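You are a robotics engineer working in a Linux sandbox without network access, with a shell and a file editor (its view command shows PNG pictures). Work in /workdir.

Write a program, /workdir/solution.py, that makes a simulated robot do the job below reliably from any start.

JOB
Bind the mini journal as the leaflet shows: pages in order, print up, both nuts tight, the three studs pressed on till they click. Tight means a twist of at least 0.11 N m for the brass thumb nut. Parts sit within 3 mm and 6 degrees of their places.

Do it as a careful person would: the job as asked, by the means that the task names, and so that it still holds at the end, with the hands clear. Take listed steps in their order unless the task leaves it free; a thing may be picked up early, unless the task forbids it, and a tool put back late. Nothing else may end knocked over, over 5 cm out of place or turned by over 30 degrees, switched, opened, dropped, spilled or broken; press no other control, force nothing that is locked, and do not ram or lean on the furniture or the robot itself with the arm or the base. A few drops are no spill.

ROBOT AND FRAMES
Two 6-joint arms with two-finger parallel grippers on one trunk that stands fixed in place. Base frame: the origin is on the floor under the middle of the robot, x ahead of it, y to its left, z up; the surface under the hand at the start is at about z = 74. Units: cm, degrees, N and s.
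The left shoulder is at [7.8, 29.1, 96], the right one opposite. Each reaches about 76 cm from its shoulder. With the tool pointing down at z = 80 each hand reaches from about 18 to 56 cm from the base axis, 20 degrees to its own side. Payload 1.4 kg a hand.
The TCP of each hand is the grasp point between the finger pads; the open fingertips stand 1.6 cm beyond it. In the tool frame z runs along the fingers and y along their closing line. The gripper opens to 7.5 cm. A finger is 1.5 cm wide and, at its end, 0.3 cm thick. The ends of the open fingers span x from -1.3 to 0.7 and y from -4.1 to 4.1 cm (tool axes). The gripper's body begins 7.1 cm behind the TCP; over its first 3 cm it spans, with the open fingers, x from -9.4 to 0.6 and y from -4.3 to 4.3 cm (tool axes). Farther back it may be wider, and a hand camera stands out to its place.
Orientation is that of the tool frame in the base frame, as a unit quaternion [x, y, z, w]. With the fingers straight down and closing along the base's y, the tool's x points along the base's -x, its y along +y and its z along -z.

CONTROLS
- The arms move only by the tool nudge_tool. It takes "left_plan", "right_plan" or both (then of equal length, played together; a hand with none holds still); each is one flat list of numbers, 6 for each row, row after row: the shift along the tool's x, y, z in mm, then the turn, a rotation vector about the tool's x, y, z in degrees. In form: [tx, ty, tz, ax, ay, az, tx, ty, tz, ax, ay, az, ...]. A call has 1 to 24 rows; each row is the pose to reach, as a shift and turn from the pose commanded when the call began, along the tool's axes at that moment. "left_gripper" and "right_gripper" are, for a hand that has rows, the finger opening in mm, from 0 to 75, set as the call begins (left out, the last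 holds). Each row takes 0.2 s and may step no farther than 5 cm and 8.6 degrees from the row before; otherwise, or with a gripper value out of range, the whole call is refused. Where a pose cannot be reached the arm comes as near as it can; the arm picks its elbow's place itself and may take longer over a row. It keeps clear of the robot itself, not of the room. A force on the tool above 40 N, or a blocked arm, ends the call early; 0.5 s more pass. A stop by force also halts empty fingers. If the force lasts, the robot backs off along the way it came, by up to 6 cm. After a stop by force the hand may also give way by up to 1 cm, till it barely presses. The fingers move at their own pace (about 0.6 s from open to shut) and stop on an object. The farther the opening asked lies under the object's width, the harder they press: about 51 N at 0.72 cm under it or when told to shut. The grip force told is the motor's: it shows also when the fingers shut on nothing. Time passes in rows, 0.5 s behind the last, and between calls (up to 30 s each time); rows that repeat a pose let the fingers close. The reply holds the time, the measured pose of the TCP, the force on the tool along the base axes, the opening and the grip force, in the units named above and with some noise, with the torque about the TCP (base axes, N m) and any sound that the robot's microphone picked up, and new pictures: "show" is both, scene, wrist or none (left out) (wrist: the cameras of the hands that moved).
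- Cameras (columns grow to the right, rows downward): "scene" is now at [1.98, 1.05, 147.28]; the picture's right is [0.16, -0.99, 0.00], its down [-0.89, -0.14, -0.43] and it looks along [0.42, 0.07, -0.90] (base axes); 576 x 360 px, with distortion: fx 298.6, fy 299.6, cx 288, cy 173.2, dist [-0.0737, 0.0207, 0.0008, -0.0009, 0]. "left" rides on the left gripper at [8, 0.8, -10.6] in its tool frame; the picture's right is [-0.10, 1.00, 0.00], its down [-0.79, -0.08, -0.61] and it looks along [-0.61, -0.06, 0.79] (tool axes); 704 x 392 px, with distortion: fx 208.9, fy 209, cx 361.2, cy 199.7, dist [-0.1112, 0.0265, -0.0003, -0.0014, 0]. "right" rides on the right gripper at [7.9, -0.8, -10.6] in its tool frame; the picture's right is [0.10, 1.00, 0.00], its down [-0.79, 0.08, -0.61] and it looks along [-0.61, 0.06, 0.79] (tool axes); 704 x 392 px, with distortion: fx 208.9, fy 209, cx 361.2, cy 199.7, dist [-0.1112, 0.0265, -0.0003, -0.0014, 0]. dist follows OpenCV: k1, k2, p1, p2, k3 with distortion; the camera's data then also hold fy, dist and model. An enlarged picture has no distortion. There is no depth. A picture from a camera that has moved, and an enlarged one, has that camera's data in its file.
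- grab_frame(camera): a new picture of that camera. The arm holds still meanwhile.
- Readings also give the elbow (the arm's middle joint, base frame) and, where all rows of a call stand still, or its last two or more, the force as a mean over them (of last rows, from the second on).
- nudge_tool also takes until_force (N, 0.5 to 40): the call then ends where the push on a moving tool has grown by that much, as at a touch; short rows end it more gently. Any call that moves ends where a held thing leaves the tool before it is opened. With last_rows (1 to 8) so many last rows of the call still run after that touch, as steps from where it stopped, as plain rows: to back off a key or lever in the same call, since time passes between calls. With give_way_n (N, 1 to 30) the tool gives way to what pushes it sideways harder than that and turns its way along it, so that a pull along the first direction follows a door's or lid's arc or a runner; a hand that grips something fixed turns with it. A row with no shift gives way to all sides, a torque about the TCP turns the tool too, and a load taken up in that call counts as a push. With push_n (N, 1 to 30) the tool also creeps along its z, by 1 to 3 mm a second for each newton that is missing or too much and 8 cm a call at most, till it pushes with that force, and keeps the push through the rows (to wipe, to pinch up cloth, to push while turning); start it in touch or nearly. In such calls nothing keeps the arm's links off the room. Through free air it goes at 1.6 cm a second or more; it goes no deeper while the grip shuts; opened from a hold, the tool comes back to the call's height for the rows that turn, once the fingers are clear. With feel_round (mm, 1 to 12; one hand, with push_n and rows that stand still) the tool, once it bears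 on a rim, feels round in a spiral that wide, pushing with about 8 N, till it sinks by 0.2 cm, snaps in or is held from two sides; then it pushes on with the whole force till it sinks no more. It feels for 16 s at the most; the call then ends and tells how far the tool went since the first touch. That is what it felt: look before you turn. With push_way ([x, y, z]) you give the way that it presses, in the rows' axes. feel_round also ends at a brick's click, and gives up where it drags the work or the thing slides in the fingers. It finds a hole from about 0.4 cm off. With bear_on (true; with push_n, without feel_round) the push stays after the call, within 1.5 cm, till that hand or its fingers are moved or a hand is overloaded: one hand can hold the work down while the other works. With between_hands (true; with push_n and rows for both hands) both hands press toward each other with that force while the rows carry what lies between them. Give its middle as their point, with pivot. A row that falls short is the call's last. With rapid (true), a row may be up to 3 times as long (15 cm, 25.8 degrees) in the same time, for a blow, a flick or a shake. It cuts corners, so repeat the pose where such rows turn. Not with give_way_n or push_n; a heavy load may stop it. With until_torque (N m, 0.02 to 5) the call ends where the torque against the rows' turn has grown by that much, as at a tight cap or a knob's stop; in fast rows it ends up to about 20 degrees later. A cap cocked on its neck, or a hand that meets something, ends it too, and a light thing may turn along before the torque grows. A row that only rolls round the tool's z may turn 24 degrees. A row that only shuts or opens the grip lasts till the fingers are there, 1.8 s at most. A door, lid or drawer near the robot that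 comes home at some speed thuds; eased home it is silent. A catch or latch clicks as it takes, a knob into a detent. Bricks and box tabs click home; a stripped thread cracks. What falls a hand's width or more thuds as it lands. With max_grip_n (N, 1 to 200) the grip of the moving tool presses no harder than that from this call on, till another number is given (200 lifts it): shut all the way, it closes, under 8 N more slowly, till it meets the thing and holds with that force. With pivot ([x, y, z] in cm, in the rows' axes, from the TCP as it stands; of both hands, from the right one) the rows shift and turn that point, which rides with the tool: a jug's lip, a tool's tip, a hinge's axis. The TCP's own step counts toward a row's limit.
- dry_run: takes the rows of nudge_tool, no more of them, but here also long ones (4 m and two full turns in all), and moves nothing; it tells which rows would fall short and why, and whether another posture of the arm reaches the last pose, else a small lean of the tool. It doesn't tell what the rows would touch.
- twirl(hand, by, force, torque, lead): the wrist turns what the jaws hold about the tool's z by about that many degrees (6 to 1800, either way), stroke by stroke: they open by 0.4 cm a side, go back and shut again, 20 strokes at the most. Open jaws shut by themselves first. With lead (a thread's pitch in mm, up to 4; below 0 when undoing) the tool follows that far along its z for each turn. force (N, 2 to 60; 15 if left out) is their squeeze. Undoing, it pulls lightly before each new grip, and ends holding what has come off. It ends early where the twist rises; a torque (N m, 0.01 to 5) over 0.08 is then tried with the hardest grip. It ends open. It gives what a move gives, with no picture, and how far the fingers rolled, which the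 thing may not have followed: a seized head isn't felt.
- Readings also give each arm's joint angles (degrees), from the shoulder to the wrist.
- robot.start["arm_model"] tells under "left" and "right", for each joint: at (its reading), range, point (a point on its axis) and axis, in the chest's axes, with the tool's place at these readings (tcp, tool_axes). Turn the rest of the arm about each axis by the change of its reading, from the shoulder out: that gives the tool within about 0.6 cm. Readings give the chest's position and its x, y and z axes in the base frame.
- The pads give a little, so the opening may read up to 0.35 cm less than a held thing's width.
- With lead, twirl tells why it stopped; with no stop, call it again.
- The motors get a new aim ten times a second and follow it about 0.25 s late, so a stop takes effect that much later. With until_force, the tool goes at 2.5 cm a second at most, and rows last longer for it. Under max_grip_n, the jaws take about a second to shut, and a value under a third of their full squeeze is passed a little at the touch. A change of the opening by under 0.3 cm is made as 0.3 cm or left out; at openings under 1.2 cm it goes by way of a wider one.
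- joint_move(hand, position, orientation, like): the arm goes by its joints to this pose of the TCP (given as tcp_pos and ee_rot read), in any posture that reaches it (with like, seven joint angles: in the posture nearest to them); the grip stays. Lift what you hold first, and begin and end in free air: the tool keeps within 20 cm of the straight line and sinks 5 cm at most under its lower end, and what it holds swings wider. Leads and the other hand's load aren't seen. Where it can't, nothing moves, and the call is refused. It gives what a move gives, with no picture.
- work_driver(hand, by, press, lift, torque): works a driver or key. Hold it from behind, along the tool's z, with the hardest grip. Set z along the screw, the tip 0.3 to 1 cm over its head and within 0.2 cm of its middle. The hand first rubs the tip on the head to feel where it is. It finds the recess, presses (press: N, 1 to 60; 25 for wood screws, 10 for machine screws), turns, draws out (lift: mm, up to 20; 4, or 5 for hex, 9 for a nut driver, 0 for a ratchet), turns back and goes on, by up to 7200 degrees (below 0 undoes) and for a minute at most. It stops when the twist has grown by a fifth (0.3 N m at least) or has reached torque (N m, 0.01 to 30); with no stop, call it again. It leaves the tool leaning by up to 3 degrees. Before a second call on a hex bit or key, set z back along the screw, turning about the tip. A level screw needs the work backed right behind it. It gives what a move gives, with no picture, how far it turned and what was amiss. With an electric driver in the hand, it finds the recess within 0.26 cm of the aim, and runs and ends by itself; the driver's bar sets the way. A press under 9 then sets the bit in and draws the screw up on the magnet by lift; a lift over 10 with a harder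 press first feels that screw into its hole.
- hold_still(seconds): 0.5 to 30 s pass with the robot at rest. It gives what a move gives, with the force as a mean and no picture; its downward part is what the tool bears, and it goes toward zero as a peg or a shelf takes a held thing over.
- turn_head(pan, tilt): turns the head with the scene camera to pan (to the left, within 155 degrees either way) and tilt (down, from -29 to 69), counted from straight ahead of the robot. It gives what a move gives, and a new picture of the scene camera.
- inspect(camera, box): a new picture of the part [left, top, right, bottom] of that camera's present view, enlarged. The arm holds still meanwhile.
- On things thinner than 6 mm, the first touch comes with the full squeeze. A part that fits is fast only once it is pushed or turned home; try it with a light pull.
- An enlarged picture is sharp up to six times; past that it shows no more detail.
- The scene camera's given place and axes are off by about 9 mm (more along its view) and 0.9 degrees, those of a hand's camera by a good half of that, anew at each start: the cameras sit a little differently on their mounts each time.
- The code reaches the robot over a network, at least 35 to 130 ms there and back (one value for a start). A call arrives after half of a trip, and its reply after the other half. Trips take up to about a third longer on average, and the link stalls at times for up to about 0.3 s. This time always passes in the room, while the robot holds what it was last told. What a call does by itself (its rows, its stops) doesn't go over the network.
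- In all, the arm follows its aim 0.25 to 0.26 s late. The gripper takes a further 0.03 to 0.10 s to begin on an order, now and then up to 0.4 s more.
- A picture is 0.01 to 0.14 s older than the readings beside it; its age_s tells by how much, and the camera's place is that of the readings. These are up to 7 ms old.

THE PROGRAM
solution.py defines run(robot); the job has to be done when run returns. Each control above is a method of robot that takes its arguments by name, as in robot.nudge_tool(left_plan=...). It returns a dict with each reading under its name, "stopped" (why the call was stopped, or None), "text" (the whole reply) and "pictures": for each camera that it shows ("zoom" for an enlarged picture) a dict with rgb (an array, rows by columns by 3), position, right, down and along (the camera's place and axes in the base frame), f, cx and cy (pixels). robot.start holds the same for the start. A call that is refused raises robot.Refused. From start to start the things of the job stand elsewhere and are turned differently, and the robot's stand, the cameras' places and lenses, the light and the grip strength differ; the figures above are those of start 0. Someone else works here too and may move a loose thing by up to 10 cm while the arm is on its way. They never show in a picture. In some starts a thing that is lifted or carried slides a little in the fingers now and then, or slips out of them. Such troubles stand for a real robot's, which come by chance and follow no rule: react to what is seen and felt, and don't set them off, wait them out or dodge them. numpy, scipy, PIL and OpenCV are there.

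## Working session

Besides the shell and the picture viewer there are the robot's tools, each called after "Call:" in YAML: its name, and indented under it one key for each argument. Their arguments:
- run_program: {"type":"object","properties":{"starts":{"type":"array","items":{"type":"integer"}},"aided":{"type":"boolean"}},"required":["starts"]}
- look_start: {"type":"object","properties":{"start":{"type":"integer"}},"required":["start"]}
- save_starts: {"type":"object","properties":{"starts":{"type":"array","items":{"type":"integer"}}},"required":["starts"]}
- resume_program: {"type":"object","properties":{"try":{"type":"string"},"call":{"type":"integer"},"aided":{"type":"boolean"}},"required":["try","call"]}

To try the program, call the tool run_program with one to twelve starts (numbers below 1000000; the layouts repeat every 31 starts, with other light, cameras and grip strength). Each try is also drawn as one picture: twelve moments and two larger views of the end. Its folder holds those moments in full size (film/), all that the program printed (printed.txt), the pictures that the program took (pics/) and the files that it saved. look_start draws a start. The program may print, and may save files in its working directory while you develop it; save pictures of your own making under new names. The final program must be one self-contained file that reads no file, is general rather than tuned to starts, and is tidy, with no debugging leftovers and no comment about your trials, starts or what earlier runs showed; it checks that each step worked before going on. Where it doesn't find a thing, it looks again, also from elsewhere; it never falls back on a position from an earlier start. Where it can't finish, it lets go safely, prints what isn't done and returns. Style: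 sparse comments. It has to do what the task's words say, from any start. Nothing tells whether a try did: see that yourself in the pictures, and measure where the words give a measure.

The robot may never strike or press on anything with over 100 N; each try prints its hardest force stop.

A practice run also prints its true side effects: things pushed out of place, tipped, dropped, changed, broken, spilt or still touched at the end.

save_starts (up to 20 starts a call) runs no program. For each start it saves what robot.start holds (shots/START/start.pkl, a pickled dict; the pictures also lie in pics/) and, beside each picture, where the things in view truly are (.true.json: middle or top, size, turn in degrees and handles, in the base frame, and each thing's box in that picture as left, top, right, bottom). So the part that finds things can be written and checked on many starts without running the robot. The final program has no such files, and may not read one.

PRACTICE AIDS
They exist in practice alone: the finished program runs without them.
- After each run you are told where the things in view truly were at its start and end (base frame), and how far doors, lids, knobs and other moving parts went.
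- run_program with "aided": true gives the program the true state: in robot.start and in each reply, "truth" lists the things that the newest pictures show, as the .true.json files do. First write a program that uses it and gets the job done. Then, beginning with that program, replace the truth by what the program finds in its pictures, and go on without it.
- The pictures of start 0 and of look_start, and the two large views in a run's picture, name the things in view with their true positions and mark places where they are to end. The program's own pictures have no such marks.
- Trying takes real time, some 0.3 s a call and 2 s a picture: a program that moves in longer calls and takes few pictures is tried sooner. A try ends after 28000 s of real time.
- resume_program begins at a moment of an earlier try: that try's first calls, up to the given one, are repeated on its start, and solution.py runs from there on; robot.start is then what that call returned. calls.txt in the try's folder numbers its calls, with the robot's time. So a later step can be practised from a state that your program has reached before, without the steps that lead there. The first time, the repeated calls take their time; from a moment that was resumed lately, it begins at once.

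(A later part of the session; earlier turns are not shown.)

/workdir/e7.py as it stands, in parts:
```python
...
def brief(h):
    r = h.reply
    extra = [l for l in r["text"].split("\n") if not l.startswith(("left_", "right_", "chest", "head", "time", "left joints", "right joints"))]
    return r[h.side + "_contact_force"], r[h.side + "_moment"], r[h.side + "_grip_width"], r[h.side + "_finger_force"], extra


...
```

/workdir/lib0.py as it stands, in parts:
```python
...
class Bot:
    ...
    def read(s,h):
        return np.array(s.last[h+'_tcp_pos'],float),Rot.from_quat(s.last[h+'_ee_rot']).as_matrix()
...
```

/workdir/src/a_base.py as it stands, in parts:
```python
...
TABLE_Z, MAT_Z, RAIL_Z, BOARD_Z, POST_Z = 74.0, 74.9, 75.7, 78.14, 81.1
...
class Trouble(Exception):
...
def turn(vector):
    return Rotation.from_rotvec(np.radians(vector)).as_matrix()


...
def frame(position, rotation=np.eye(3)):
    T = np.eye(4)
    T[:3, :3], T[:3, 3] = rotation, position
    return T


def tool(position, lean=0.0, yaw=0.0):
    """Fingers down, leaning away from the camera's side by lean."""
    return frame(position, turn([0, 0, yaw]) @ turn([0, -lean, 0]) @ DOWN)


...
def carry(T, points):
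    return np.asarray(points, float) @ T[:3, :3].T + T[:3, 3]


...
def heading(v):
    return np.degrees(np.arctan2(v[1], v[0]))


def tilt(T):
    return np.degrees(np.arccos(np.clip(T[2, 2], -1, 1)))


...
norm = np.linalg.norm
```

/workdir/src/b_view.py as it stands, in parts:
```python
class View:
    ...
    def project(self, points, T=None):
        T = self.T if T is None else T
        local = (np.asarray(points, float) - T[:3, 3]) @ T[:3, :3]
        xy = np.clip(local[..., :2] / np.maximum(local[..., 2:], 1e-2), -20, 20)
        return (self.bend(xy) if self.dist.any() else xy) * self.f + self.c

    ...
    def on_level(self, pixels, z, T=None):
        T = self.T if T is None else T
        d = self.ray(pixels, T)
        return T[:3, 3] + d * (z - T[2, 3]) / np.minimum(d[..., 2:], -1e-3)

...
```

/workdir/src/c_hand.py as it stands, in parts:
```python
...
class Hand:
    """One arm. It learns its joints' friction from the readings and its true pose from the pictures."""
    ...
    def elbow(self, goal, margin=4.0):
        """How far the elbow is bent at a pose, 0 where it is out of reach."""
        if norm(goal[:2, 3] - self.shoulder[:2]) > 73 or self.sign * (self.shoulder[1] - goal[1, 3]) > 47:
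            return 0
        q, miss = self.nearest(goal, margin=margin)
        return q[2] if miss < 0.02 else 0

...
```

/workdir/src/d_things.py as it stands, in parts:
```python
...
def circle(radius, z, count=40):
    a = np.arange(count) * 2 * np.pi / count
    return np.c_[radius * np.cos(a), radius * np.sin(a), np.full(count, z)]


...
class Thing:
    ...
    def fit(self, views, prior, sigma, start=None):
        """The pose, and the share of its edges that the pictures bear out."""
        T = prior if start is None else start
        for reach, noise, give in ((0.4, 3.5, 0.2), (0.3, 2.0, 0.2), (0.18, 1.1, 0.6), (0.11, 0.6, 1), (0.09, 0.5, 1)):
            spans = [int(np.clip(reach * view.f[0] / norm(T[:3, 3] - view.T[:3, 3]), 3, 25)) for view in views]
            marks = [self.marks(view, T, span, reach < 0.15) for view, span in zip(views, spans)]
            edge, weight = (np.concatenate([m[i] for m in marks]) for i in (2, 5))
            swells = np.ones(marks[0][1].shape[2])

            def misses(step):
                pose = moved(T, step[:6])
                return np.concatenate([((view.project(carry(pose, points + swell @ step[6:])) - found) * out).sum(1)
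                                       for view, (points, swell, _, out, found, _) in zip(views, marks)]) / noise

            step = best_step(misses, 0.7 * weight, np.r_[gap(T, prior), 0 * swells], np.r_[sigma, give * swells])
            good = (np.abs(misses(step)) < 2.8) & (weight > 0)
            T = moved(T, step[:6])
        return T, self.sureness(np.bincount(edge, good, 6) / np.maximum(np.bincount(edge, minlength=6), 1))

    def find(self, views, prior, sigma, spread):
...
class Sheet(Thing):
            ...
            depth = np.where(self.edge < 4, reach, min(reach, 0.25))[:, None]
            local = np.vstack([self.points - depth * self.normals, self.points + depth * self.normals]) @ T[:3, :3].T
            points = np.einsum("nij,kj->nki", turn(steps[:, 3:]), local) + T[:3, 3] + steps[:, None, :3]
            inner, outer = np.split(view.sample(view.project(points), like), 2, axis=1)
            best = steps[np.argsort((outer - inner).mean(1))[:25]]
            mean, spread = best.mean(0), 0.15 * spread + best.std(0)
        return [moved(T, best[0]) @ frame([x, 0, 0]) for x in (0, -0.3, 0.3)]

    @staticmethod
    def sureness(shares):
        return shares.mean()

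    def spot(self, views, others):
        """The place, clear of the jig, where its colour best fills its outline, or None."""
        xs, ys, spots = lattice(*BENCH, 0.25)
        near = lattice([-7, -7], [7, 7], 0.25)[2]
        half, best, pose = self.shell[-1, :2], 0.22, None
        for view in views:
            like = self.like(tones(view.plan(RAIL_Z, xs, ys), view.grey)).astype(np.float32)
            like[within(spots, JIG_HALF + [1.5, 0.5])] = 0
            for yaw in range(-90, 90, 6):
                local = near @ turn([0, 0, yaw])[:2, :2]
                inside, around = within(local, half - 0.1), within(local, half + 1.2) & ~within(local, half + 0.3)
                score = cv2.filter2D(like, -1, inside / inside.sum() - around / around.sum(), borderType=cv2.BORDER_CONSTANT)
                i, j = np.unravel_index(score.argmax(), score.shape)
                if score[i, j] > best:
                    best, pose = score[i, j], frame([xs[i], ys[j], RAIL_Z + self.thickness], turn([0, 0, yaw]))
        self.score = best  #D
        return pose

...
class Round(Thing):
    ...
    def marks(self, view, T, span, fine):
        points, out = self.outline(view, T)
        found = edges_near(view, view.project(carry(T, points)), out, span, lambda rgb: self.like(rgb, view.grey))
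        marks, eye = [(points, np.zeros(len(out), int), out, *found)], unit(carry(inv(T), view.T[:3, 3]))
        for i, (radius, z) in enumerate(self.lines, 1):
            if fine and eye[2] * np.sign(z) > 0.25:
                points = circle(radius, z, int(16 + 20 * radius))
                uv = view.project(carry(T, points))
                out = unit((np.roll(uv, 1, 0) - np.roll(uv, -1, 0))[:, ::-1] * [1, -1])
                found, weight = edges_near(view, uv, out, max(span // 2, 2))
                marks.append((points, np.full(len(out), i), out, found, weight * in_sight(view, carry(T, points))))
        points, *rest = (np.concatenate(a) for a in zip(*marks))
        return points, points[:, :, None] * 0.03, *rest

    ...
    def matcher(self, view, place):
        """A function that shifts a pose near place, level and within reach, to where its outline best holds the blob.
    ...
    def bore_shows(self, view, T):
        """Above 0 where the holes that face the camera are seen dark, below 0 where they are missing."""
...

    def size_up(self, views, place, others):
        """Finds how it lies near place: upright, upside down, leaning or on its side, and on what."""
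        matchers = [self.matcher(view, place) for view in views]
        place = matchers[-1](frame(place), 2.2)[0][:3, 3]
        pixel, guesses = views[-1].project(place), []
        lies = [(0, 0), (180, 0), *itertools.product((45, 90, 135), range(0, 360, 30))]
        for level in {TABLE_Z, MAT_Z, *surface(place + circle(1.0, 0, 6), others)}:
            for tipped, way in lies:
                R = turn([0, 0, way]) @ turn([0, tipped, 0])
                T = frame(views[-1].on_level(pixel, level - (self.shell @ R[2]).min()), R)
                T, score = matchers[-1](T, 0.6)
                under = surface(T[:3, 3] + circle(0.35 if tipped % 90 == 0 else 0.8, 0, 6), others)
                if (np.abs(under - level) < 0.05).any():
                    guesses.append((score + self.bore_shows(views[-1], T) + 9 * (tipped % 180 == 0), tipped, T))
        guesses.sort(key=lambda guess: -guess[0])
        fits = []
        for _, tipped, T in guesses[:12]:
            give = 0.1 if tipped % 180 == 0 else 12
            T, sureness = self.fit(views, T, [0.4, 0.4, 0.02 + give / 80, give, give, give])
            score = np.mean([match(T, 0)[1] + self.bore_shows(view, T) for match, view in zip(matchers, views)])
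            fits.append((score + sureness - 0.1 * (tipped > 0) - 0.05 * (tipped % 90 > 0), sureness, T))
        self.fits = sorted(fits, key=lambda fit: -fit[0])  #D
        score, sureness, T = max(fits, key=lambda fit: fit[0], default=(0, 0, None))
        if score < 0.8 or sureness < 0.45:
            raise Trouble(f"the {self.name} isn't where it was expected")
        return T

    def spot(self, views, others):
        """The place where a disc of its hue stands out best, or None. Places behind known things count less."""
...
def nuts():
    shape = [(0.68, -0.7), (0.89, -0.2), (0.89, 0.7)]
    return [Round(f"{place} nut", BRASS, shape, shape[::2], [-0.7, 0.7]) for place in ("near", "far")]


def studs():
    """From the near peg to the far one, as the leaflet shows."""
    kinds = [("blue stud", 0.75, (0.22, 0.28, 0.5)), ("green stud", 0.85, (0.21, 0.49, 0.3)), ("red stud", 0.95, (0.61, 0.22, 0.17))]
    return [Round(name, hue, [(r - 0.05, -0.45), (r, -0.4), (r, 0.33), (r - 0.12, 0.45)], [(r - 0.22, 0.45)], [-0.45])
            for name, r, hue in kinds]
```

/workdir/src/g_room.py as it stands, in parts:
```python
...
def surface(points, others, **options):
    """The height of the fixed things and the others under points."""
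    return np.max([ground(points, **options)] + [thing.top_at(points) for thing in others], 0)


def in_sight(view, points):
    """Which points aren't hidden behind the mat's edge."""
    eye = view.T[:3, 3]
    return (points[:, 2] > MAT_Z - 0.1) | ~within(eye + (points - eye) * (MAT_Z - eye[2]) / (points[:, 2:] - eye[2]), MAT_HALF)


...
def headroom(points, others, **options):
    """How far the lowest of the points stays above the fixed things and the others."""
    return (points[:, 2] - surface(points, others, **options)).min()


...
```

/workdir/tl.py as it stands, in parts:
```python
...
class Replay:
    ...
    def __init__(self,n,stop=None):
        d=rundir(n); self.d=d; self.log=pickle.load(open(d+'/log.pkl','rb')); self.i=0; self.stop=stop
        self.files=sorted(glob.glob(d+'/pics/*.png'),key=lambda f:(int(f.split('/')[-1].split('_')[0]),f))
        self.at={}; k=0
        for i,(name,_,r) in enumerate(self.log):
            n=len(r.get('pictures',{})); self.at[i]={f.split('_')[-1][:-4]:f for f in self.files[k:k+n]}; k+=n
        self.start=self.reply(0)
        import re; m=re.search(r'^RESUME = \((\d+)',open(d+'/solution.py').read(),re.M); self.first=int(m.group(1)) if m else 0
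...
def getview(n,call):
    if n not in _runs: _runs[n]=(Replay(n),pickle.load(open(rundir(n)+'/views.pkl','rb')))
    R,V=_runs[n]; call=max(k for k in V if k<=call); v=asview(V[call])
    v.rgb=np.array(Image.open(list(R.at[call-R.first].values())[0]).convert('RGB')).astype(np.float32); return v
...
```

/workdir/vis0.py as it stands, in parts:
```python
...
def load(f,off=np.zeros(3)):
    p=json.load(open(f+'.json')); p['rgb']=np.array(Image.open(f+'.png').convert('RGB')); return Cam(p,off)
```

View /workdir/pics/m.png

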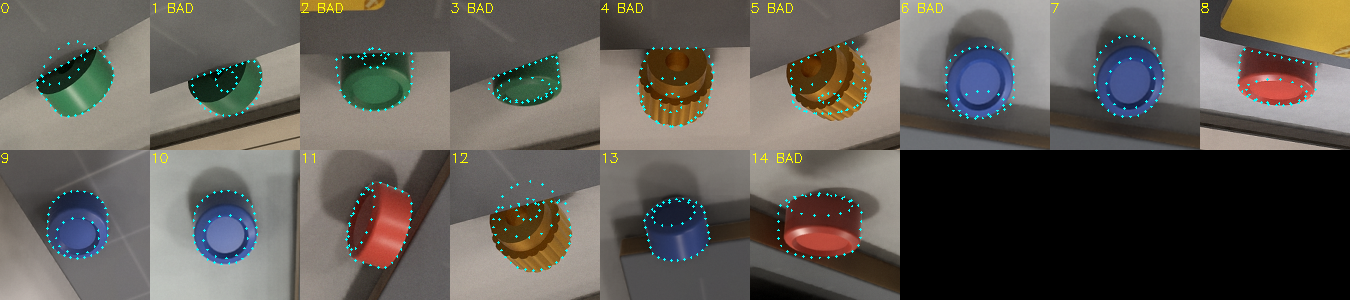

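```bash
cd /workdir && python3 - <<'EOF'
s=open('src/d_things.py').read()
s=s.replace('''        return T, self.sureness(np.bincount(edge, good, 6) / np.maximum(np.bincount(edge, minlength=6), 1))
''','''        counts = np.bincount(edge, minlength=6)
        self.shares = np.where(counts > 0, np.bincount(edge, good, 6) / np.maximum(counts, 1), np.nan)
        return T, self.sureness()
''')
s=s.replace('''    @staticmethod
    def sureness(shares):
        return shares.mean()''','''    def sureness(self):
        return self.shares.mean()''')
s=s.replace('''    @staticmethod
    def sureness(shares):
        return shares[0]''','''    def sureness(self):
        return self.shares[0]''')
s=s.replace('''            if fine and eye[2] * np.sign(z) > 0.25:
                points = circle(radius, z, int(16 + 20 * radius))
''','''            points = circle(radius, z, int(16 + 20 * radius))
            if fine and eye[2] * np.sign(z) > 0.25 and in_sight(view, carry(T, points)).mean() > 0.6:
''')
s=s.replace('''            fits.append((score + sureness - 0.1 * (tipped > 0) - 0.05 * (tipped % 90 > 0), sureness, T))
''','''            score += sureness + 0.7 * np.nansum(self.shares[1:] - 0.55)
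            odd = 0.1 * (tipped > 0) + 0.2 * (12 < tilt(T) % 90 < 78) + abs(headroom(carry(T, self.shell), others, margin=-0.2))
            fits.append((score - odd, sureness, T))
''')
open('src/d_things.py','w').write(s)
EOF
python3 t31.py | tail -n 14
cat > t34.py <<'EOF'
exec(open('tl.py').read())
pics=pickle.load(open('pics36.pkl','rb')); ims=[]; rng=np.random.default_rng(0)
bad={('36_27',39),('36_27',54),('36_8',65),('36_8',70),('37_0',62),('37_0',65)}
groups={}
for a in pics:
    if (a['run'],a['call']) in bad or (a['run']=='37_10' and 'red' in a['name']): continue
    groups.setdefault((a['run'],a['name'],tuple(a['p'])),[]).append(a)
sc=[]
for g in groups.values():
    a=g[0]; part=nuts()[0] if 'nut' in a['name'] else [s for s in studs() if s.name.split()[0] in a['name']][0]
    vs=[getview(b['run'],b['call']) for b in g[:2]]; v=vs[-1]; p=np.array(a['p'])+np.r_[rng.normal(0,.4,2),0]
    try: T=part.size_up(vs,p,[])
    except Trouble: T=None
    fits=part.fits; s,su,F=fits[0]; e=tilt(F); off=F[:3,3]-a['p']
    rival=[f[0] for f in fits if f[2][:3,2]@F[:3,2]<.8]
    ok=T is not None and abs(e-a['tilt'])<20 and norm(off)<.45
    sc.append((s,su,s-max(rival+[0]),ok))
    if not ok or a['tilt']>20 or sc[-1][2]<.2:
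        print(len(ims),'ok ' if ok else 'BAD',a['run'],a['call'],part.name,'true',a['tilt'],'lean',a['lean'],'got %.0f %.0f'%(e,heading(F[:3,2])),off,'%.2f %.2f margin %.2f'%sc[-1][:3])
sc=np.array(sc); print(len(sc),sc[:,3].sum(),np.percentile(sc[sc[:,3]>0,:3],[0,5,50],axis=0))
EOF
python3 t34.py
```

```text
0 ok  36_1 78 green stud true 83 lean 25 got 95 179 [-0.03 -0.02  0.05] 1.26 0.77 margin 0.03
1 BAD 36_1 86 green stud true 83 lean 40 got 105 179 [ 0.12 -0.11 -0.  ] 0.85 0.75 margin 0.11
2 BAD 36_14 61 green stud true 0 lean 30 got 92 3 [-0.75 -0.05  0.47] 1.16 0.55 margin 0.08
3 BAD 36_14 66 green stud true 0 lean 40 got 0 34 [-0.27  0.1   0.05] 0.62 0.43 margin 0.08
4 ok  36_17 66 near nut true 90 lean 30 got 96 82 [ 0.24 -0.09  0.16] 1.56 0.52 margin 0.12
5 ok  36_17 71 near nut true 90 lean 40 got 91 -3 [-0.12  0.08  0.1 ] 1.39 0.67 margin 0.06
6 ok  36_6 63 red stud true 0 lean 40 got 0 140 [-0.17  0.    0.05] 0.91 0.45 margin 0.11
7 BAD 37_0 87 near nut true 90 lean 40 got 80 90 [-0.1   0.16  0.13] 1.04 0.38 margin 0.09
8 ok  37_25 45 red stud true 0 lean 40 got 0 97 [ 0.08 -0.02  0.05] 1.67 0.47 margin 0.77
142 138.0 [[0.91 0.45 0.03]
 [1.28 0.57 0.25]
 [2.08 0.8  0.81]] 0.2938244645024689
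0 ok  36_1 78 green stud true 83 lean 25 got 85 -0 [0.01 0.   0.09] 1.36 0.73 margin 0.72
0 ok  36_17 50 blue stud true 49 lean 20 got 50 11 [ 0.05  0.   -0.01] 1.08 0.82 margin 0.14
0 BAD 36_17 63 near nut true 90 lean 25 got 97 81 [ 0.23 -0.09  0.13] 1.24 0.35 margin 0.06
0 ok  36_27 43 near nut true 0 lean 5 got 0 8 [-0.01  0.02  0.04] 1.40 0.57 margin 0.15
0 ok  36_27 59 near nut true 90 lean 15 got 91 9 [0.04 0.06 0.1 ] 2.29 0.89 margin 1.10
0 BAD 36_8 54 near nut true 0 lean 50 got 0 147 [-5.13 -2.12  0.88] 1.49 0.07 margin 0.16
0 ok  36_8 84 green stud true 180 lean 5 got 180 8 [0.01 0.02 0.04] 1.73 0.72 margin 0.74
0 ok  37_0 59 red stud true 82 lean 5 got 81 -179 [0.04 0.04 0.03] 1.36 0.90 margin 0.31
0 ok  37_0 69 near nut true 90 lean 5 got 91 -1 [ 0.06 -0.    0.07] 2.46 0.84 margin 1.07
0 BAD 37_10 41 near nut true 180 lean 25 got 180 14 [-0.04 -0.19  0.02] 1.67 0.42 margin 0.42
0 ok  37_23 30 blue stud true 84 lean 5 got 85 179 [ 0.14  0.01 -0.07] 1.30 0.78 margin 1.17
0 ok  37_25 48 near nut true 90 lean 5 got 90 -175 [0.   0.05 0.05] 1.83 0.53 margin 0.84
0 ok  37_30 29 blue stud true 180 lean 5 got 180 -7 [ 0.02 -0.04 -0.03] 1.79 0.72 margin 0.53
53 50.0 [[1.08 0.46 0.14]
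 [1.28 0.53 0.34]
 [1.91 0.75 0.84]]
```

```bash
cd /workdir && python3 - <<'EOF'
s=open('src/d_things.py').read()
i=s.index('    def size_up('); j=s.index('    def spot(',i)
s=s[:i]+'''    def size_up(self, views, place, others):
        """Finds how it lies near place: upright, upside down, leaning or on its side, and on what."""
        matchers = [self.matcher(view, place) for view in views]
        pixel, fits = views[-1].project(matchers[-1](frame(place), 2.2)[0][:3, 3]), []
        lies = [(0, 0), (180, 0), *itertools.product((45, 90, 135), range(0, 360, 30))]
        for level, (tipped, way) in itertools.product({TABLE_Z, MAT_Z, *surface(place + circle(1, 0, 6), others)}, lies):
            R = turn([0, 0, way]) @ turn([0, tipped, 0])
            T = matchers[-1](frame(views[-1].on_level(pixel, level - (self.shell @ R[2]).min()), R), 0.6)[0]
            under = surface(T[:3, 3] + circle(0.8 if tipped % 90 else 0.35, 0, 6), others)
            if np.abs(under - level).min() > 0.05 or (tipped % 90 and np.ptp(under) < 0.3):
                continue
            give, poses, score = 12 if tipped % 180 else 0.1, [], 0
            for view, match in zip(views, matchers):
                pose, sureness = self.fit([view], T, [0.4, 0.4, 0.02 + give / 80, give, give, give], match(T, 0.4)[0])
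                score += match(pose, 0)[1] + self.bore_shows(view, pose) + sureness + 0.7 * np.nansum(self.shares[1:] - 0.55)
                poses.append(pose[:3, 2:])
            odd = 0.1 * (tipped > 0) + 0.2 * (12 < tilt(pose) % 90 < 78) + abs(headroom(carry(pose, self.shell), others, margin=-0.2))
            fits.append((score / len(views) - odd - 0.6 * norm(np.ptp(poses, axis=0)), sureness, pose))
        self.fits = sorted(fits, key=lambda fit: -fit[0])  #D
        score, sureness, T = max(fits, key=lambda fit: fit[0], default=(0, 0, None))
        if score < 0.5 or sureness < 0.35:
            raise Trouble(f"the {self.name} isn't where it was expected")
        return T

'''+s[j:]
open('src/d_things.py','w').write(s)
EOF
time python3 t34.py
```

```text
0 ok  36_1 78 green stud true 83 lean 25 got 87 -0 [0.04 0.   0.05] 1.33 0.78 margin 0.11
0 ok  36_17 50 blue stud true 49 lean 20 got 50 10 [0.02 0.01 0.01] 1.12 0.88 margin 0.09
0 ok  36_17 63 near nut true 90 lean 25 got 90 -1 [ 0.02 -0.01  0.12] 1.99 0.77 margin 0.74
0 ok  36_27 59 near nut true 90 lean 15 got 92 9 [0.02 0.06 0.11] 2.35 0.87 margin 1.00
0 BAD 36_8 54 near nut true 0 lean 50 got 0 18 [-5.3  -2.19  0.9 ] 1.44 0.03 margin 0.10
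0 ok  36_8 84 green stud true 180 lean 5 got 180 -2 [0.01 0.01 0.05] 1.66 0.73 margin 0.66
0 ok  37_0 59 red stud true 82 lean 5 got 81 -179 [0.04 0.04 0.03] 1.36 0.90 margin 0.24
0 ok  37_0 69 near nut true 90 lean 5 got 91 -0 [ 0.04 -0.01  0.11] 2.54 0.83 margin 1.28
0 ok  37_10 41 near nut true 180 lean 25 got 180 11 [-0.01 -0.19  0.  ] 2.33 0.77 margin 0.83
0 ok  37_23 30 blue stud true 84 lean 5 got 83 -180 [0.12 0.02 0.03] 1.40 0.77 margin 0.48
0 ok  37_25 48 near nut true 90 lean 5 got 91 -175 [-0.01  0.06  0.1 ] 2.56 0.88 margin 1.49
0 ok  37_30 29 blue stud true 180 lean 5 got 180 -56 [-0.    0.    0.05] 1.82 0.73 margin 0.53
53 52.0 [[1.12 0.5  0.09]
 [1.31 0.58 0.3 ]
 [1.96 0.77 0.86]]
real	0m45.325s
user	0m45.383s
sys	0m0.116s
```

```bash
cd /workdir && cat > t35.py <<'EOF'
exec(open('tl.py').read())
import collections,re
c=collections.Counter()
for d in sorted(glob.glob('runs/03[2-7]_*')):
    for n,k,r in pickle.load(open(d+'/log.pkl','rb'))[1:]:
        for l in r.get('text',r.get('refused','')).split('\n'):
            if not l.startswith(("left_", "right_", "chest", "head", "time", "left joints", "right joints")): c[n,re.sub(r'-?[\d.]+','#',l)[:170]]+=1
for k,v in c.most_common(30): print(v,k)
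R=Replay('33'); print([ (list(r.keys())) for n,k,r in R.log if 'snap' in r.get('text','')][0])
R=Replay('35_30'); h=Hand(R,'left'); print(h.limits); t0=time.time()
for k in range(50): h.elbow(tool([40,k*.3,80],10,k))
print((time.time()-t0)/50)
EOF
python3 t35.py
```

```text
1489 ('inspect', '# times; it has an f, cx and cy of its own')
9 ('nudge_tool', "left hand out of reach, approached as far as the arm can: row # (row #: the arm would meet the robot's body; short by # cm and # degrees)")
5 ('nudge_tool', "right hand out of reach, approached as far as the arm can: row # (row #: the arm would meet the robot's body; short by # cm and # degrees)")
2 ('nudge_tool', 'heard: snap')
1 ('nudge_tool', 'stopped in row # (left hand): the torque grew by the amount asked; the commanded pose is now the measured one')
1 ('nudge_tool', 'stopped in row # (left hand): the held thing left the tool; the commanded pose is now the measured one')
1 ('nudge_tool', 'stopped in row # (right hand): the held thing left the tool; the commanded pose is now the measured one')
['stopped', 'text', 'time_s', 'left_tcp_pos', 'left_ee_rot', 'left_contact_force', 'left_mean force', 'left_moment', 'left_grip_width', 'left_finger_force', 'left_joint angles', 'left_elbow', 'right_tcp_pos', 'right_ee_rot', 'right_contact_force', 'right_mean force', 'right_moment', 'right_grip_width', 'right_finger_force', 'right_joint angles', 'right_elbow', "left joints allow a turn about the tool's z of", 'chest position', 'chest axes', 'head pan, tilt', 'heard', 'truth', 'pictures']
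[[-148.  -88.    2.  -88.    2. -118.]
 [ 173.  118.  175.   88.  178.  118.]]
0.0009621286392211914
```

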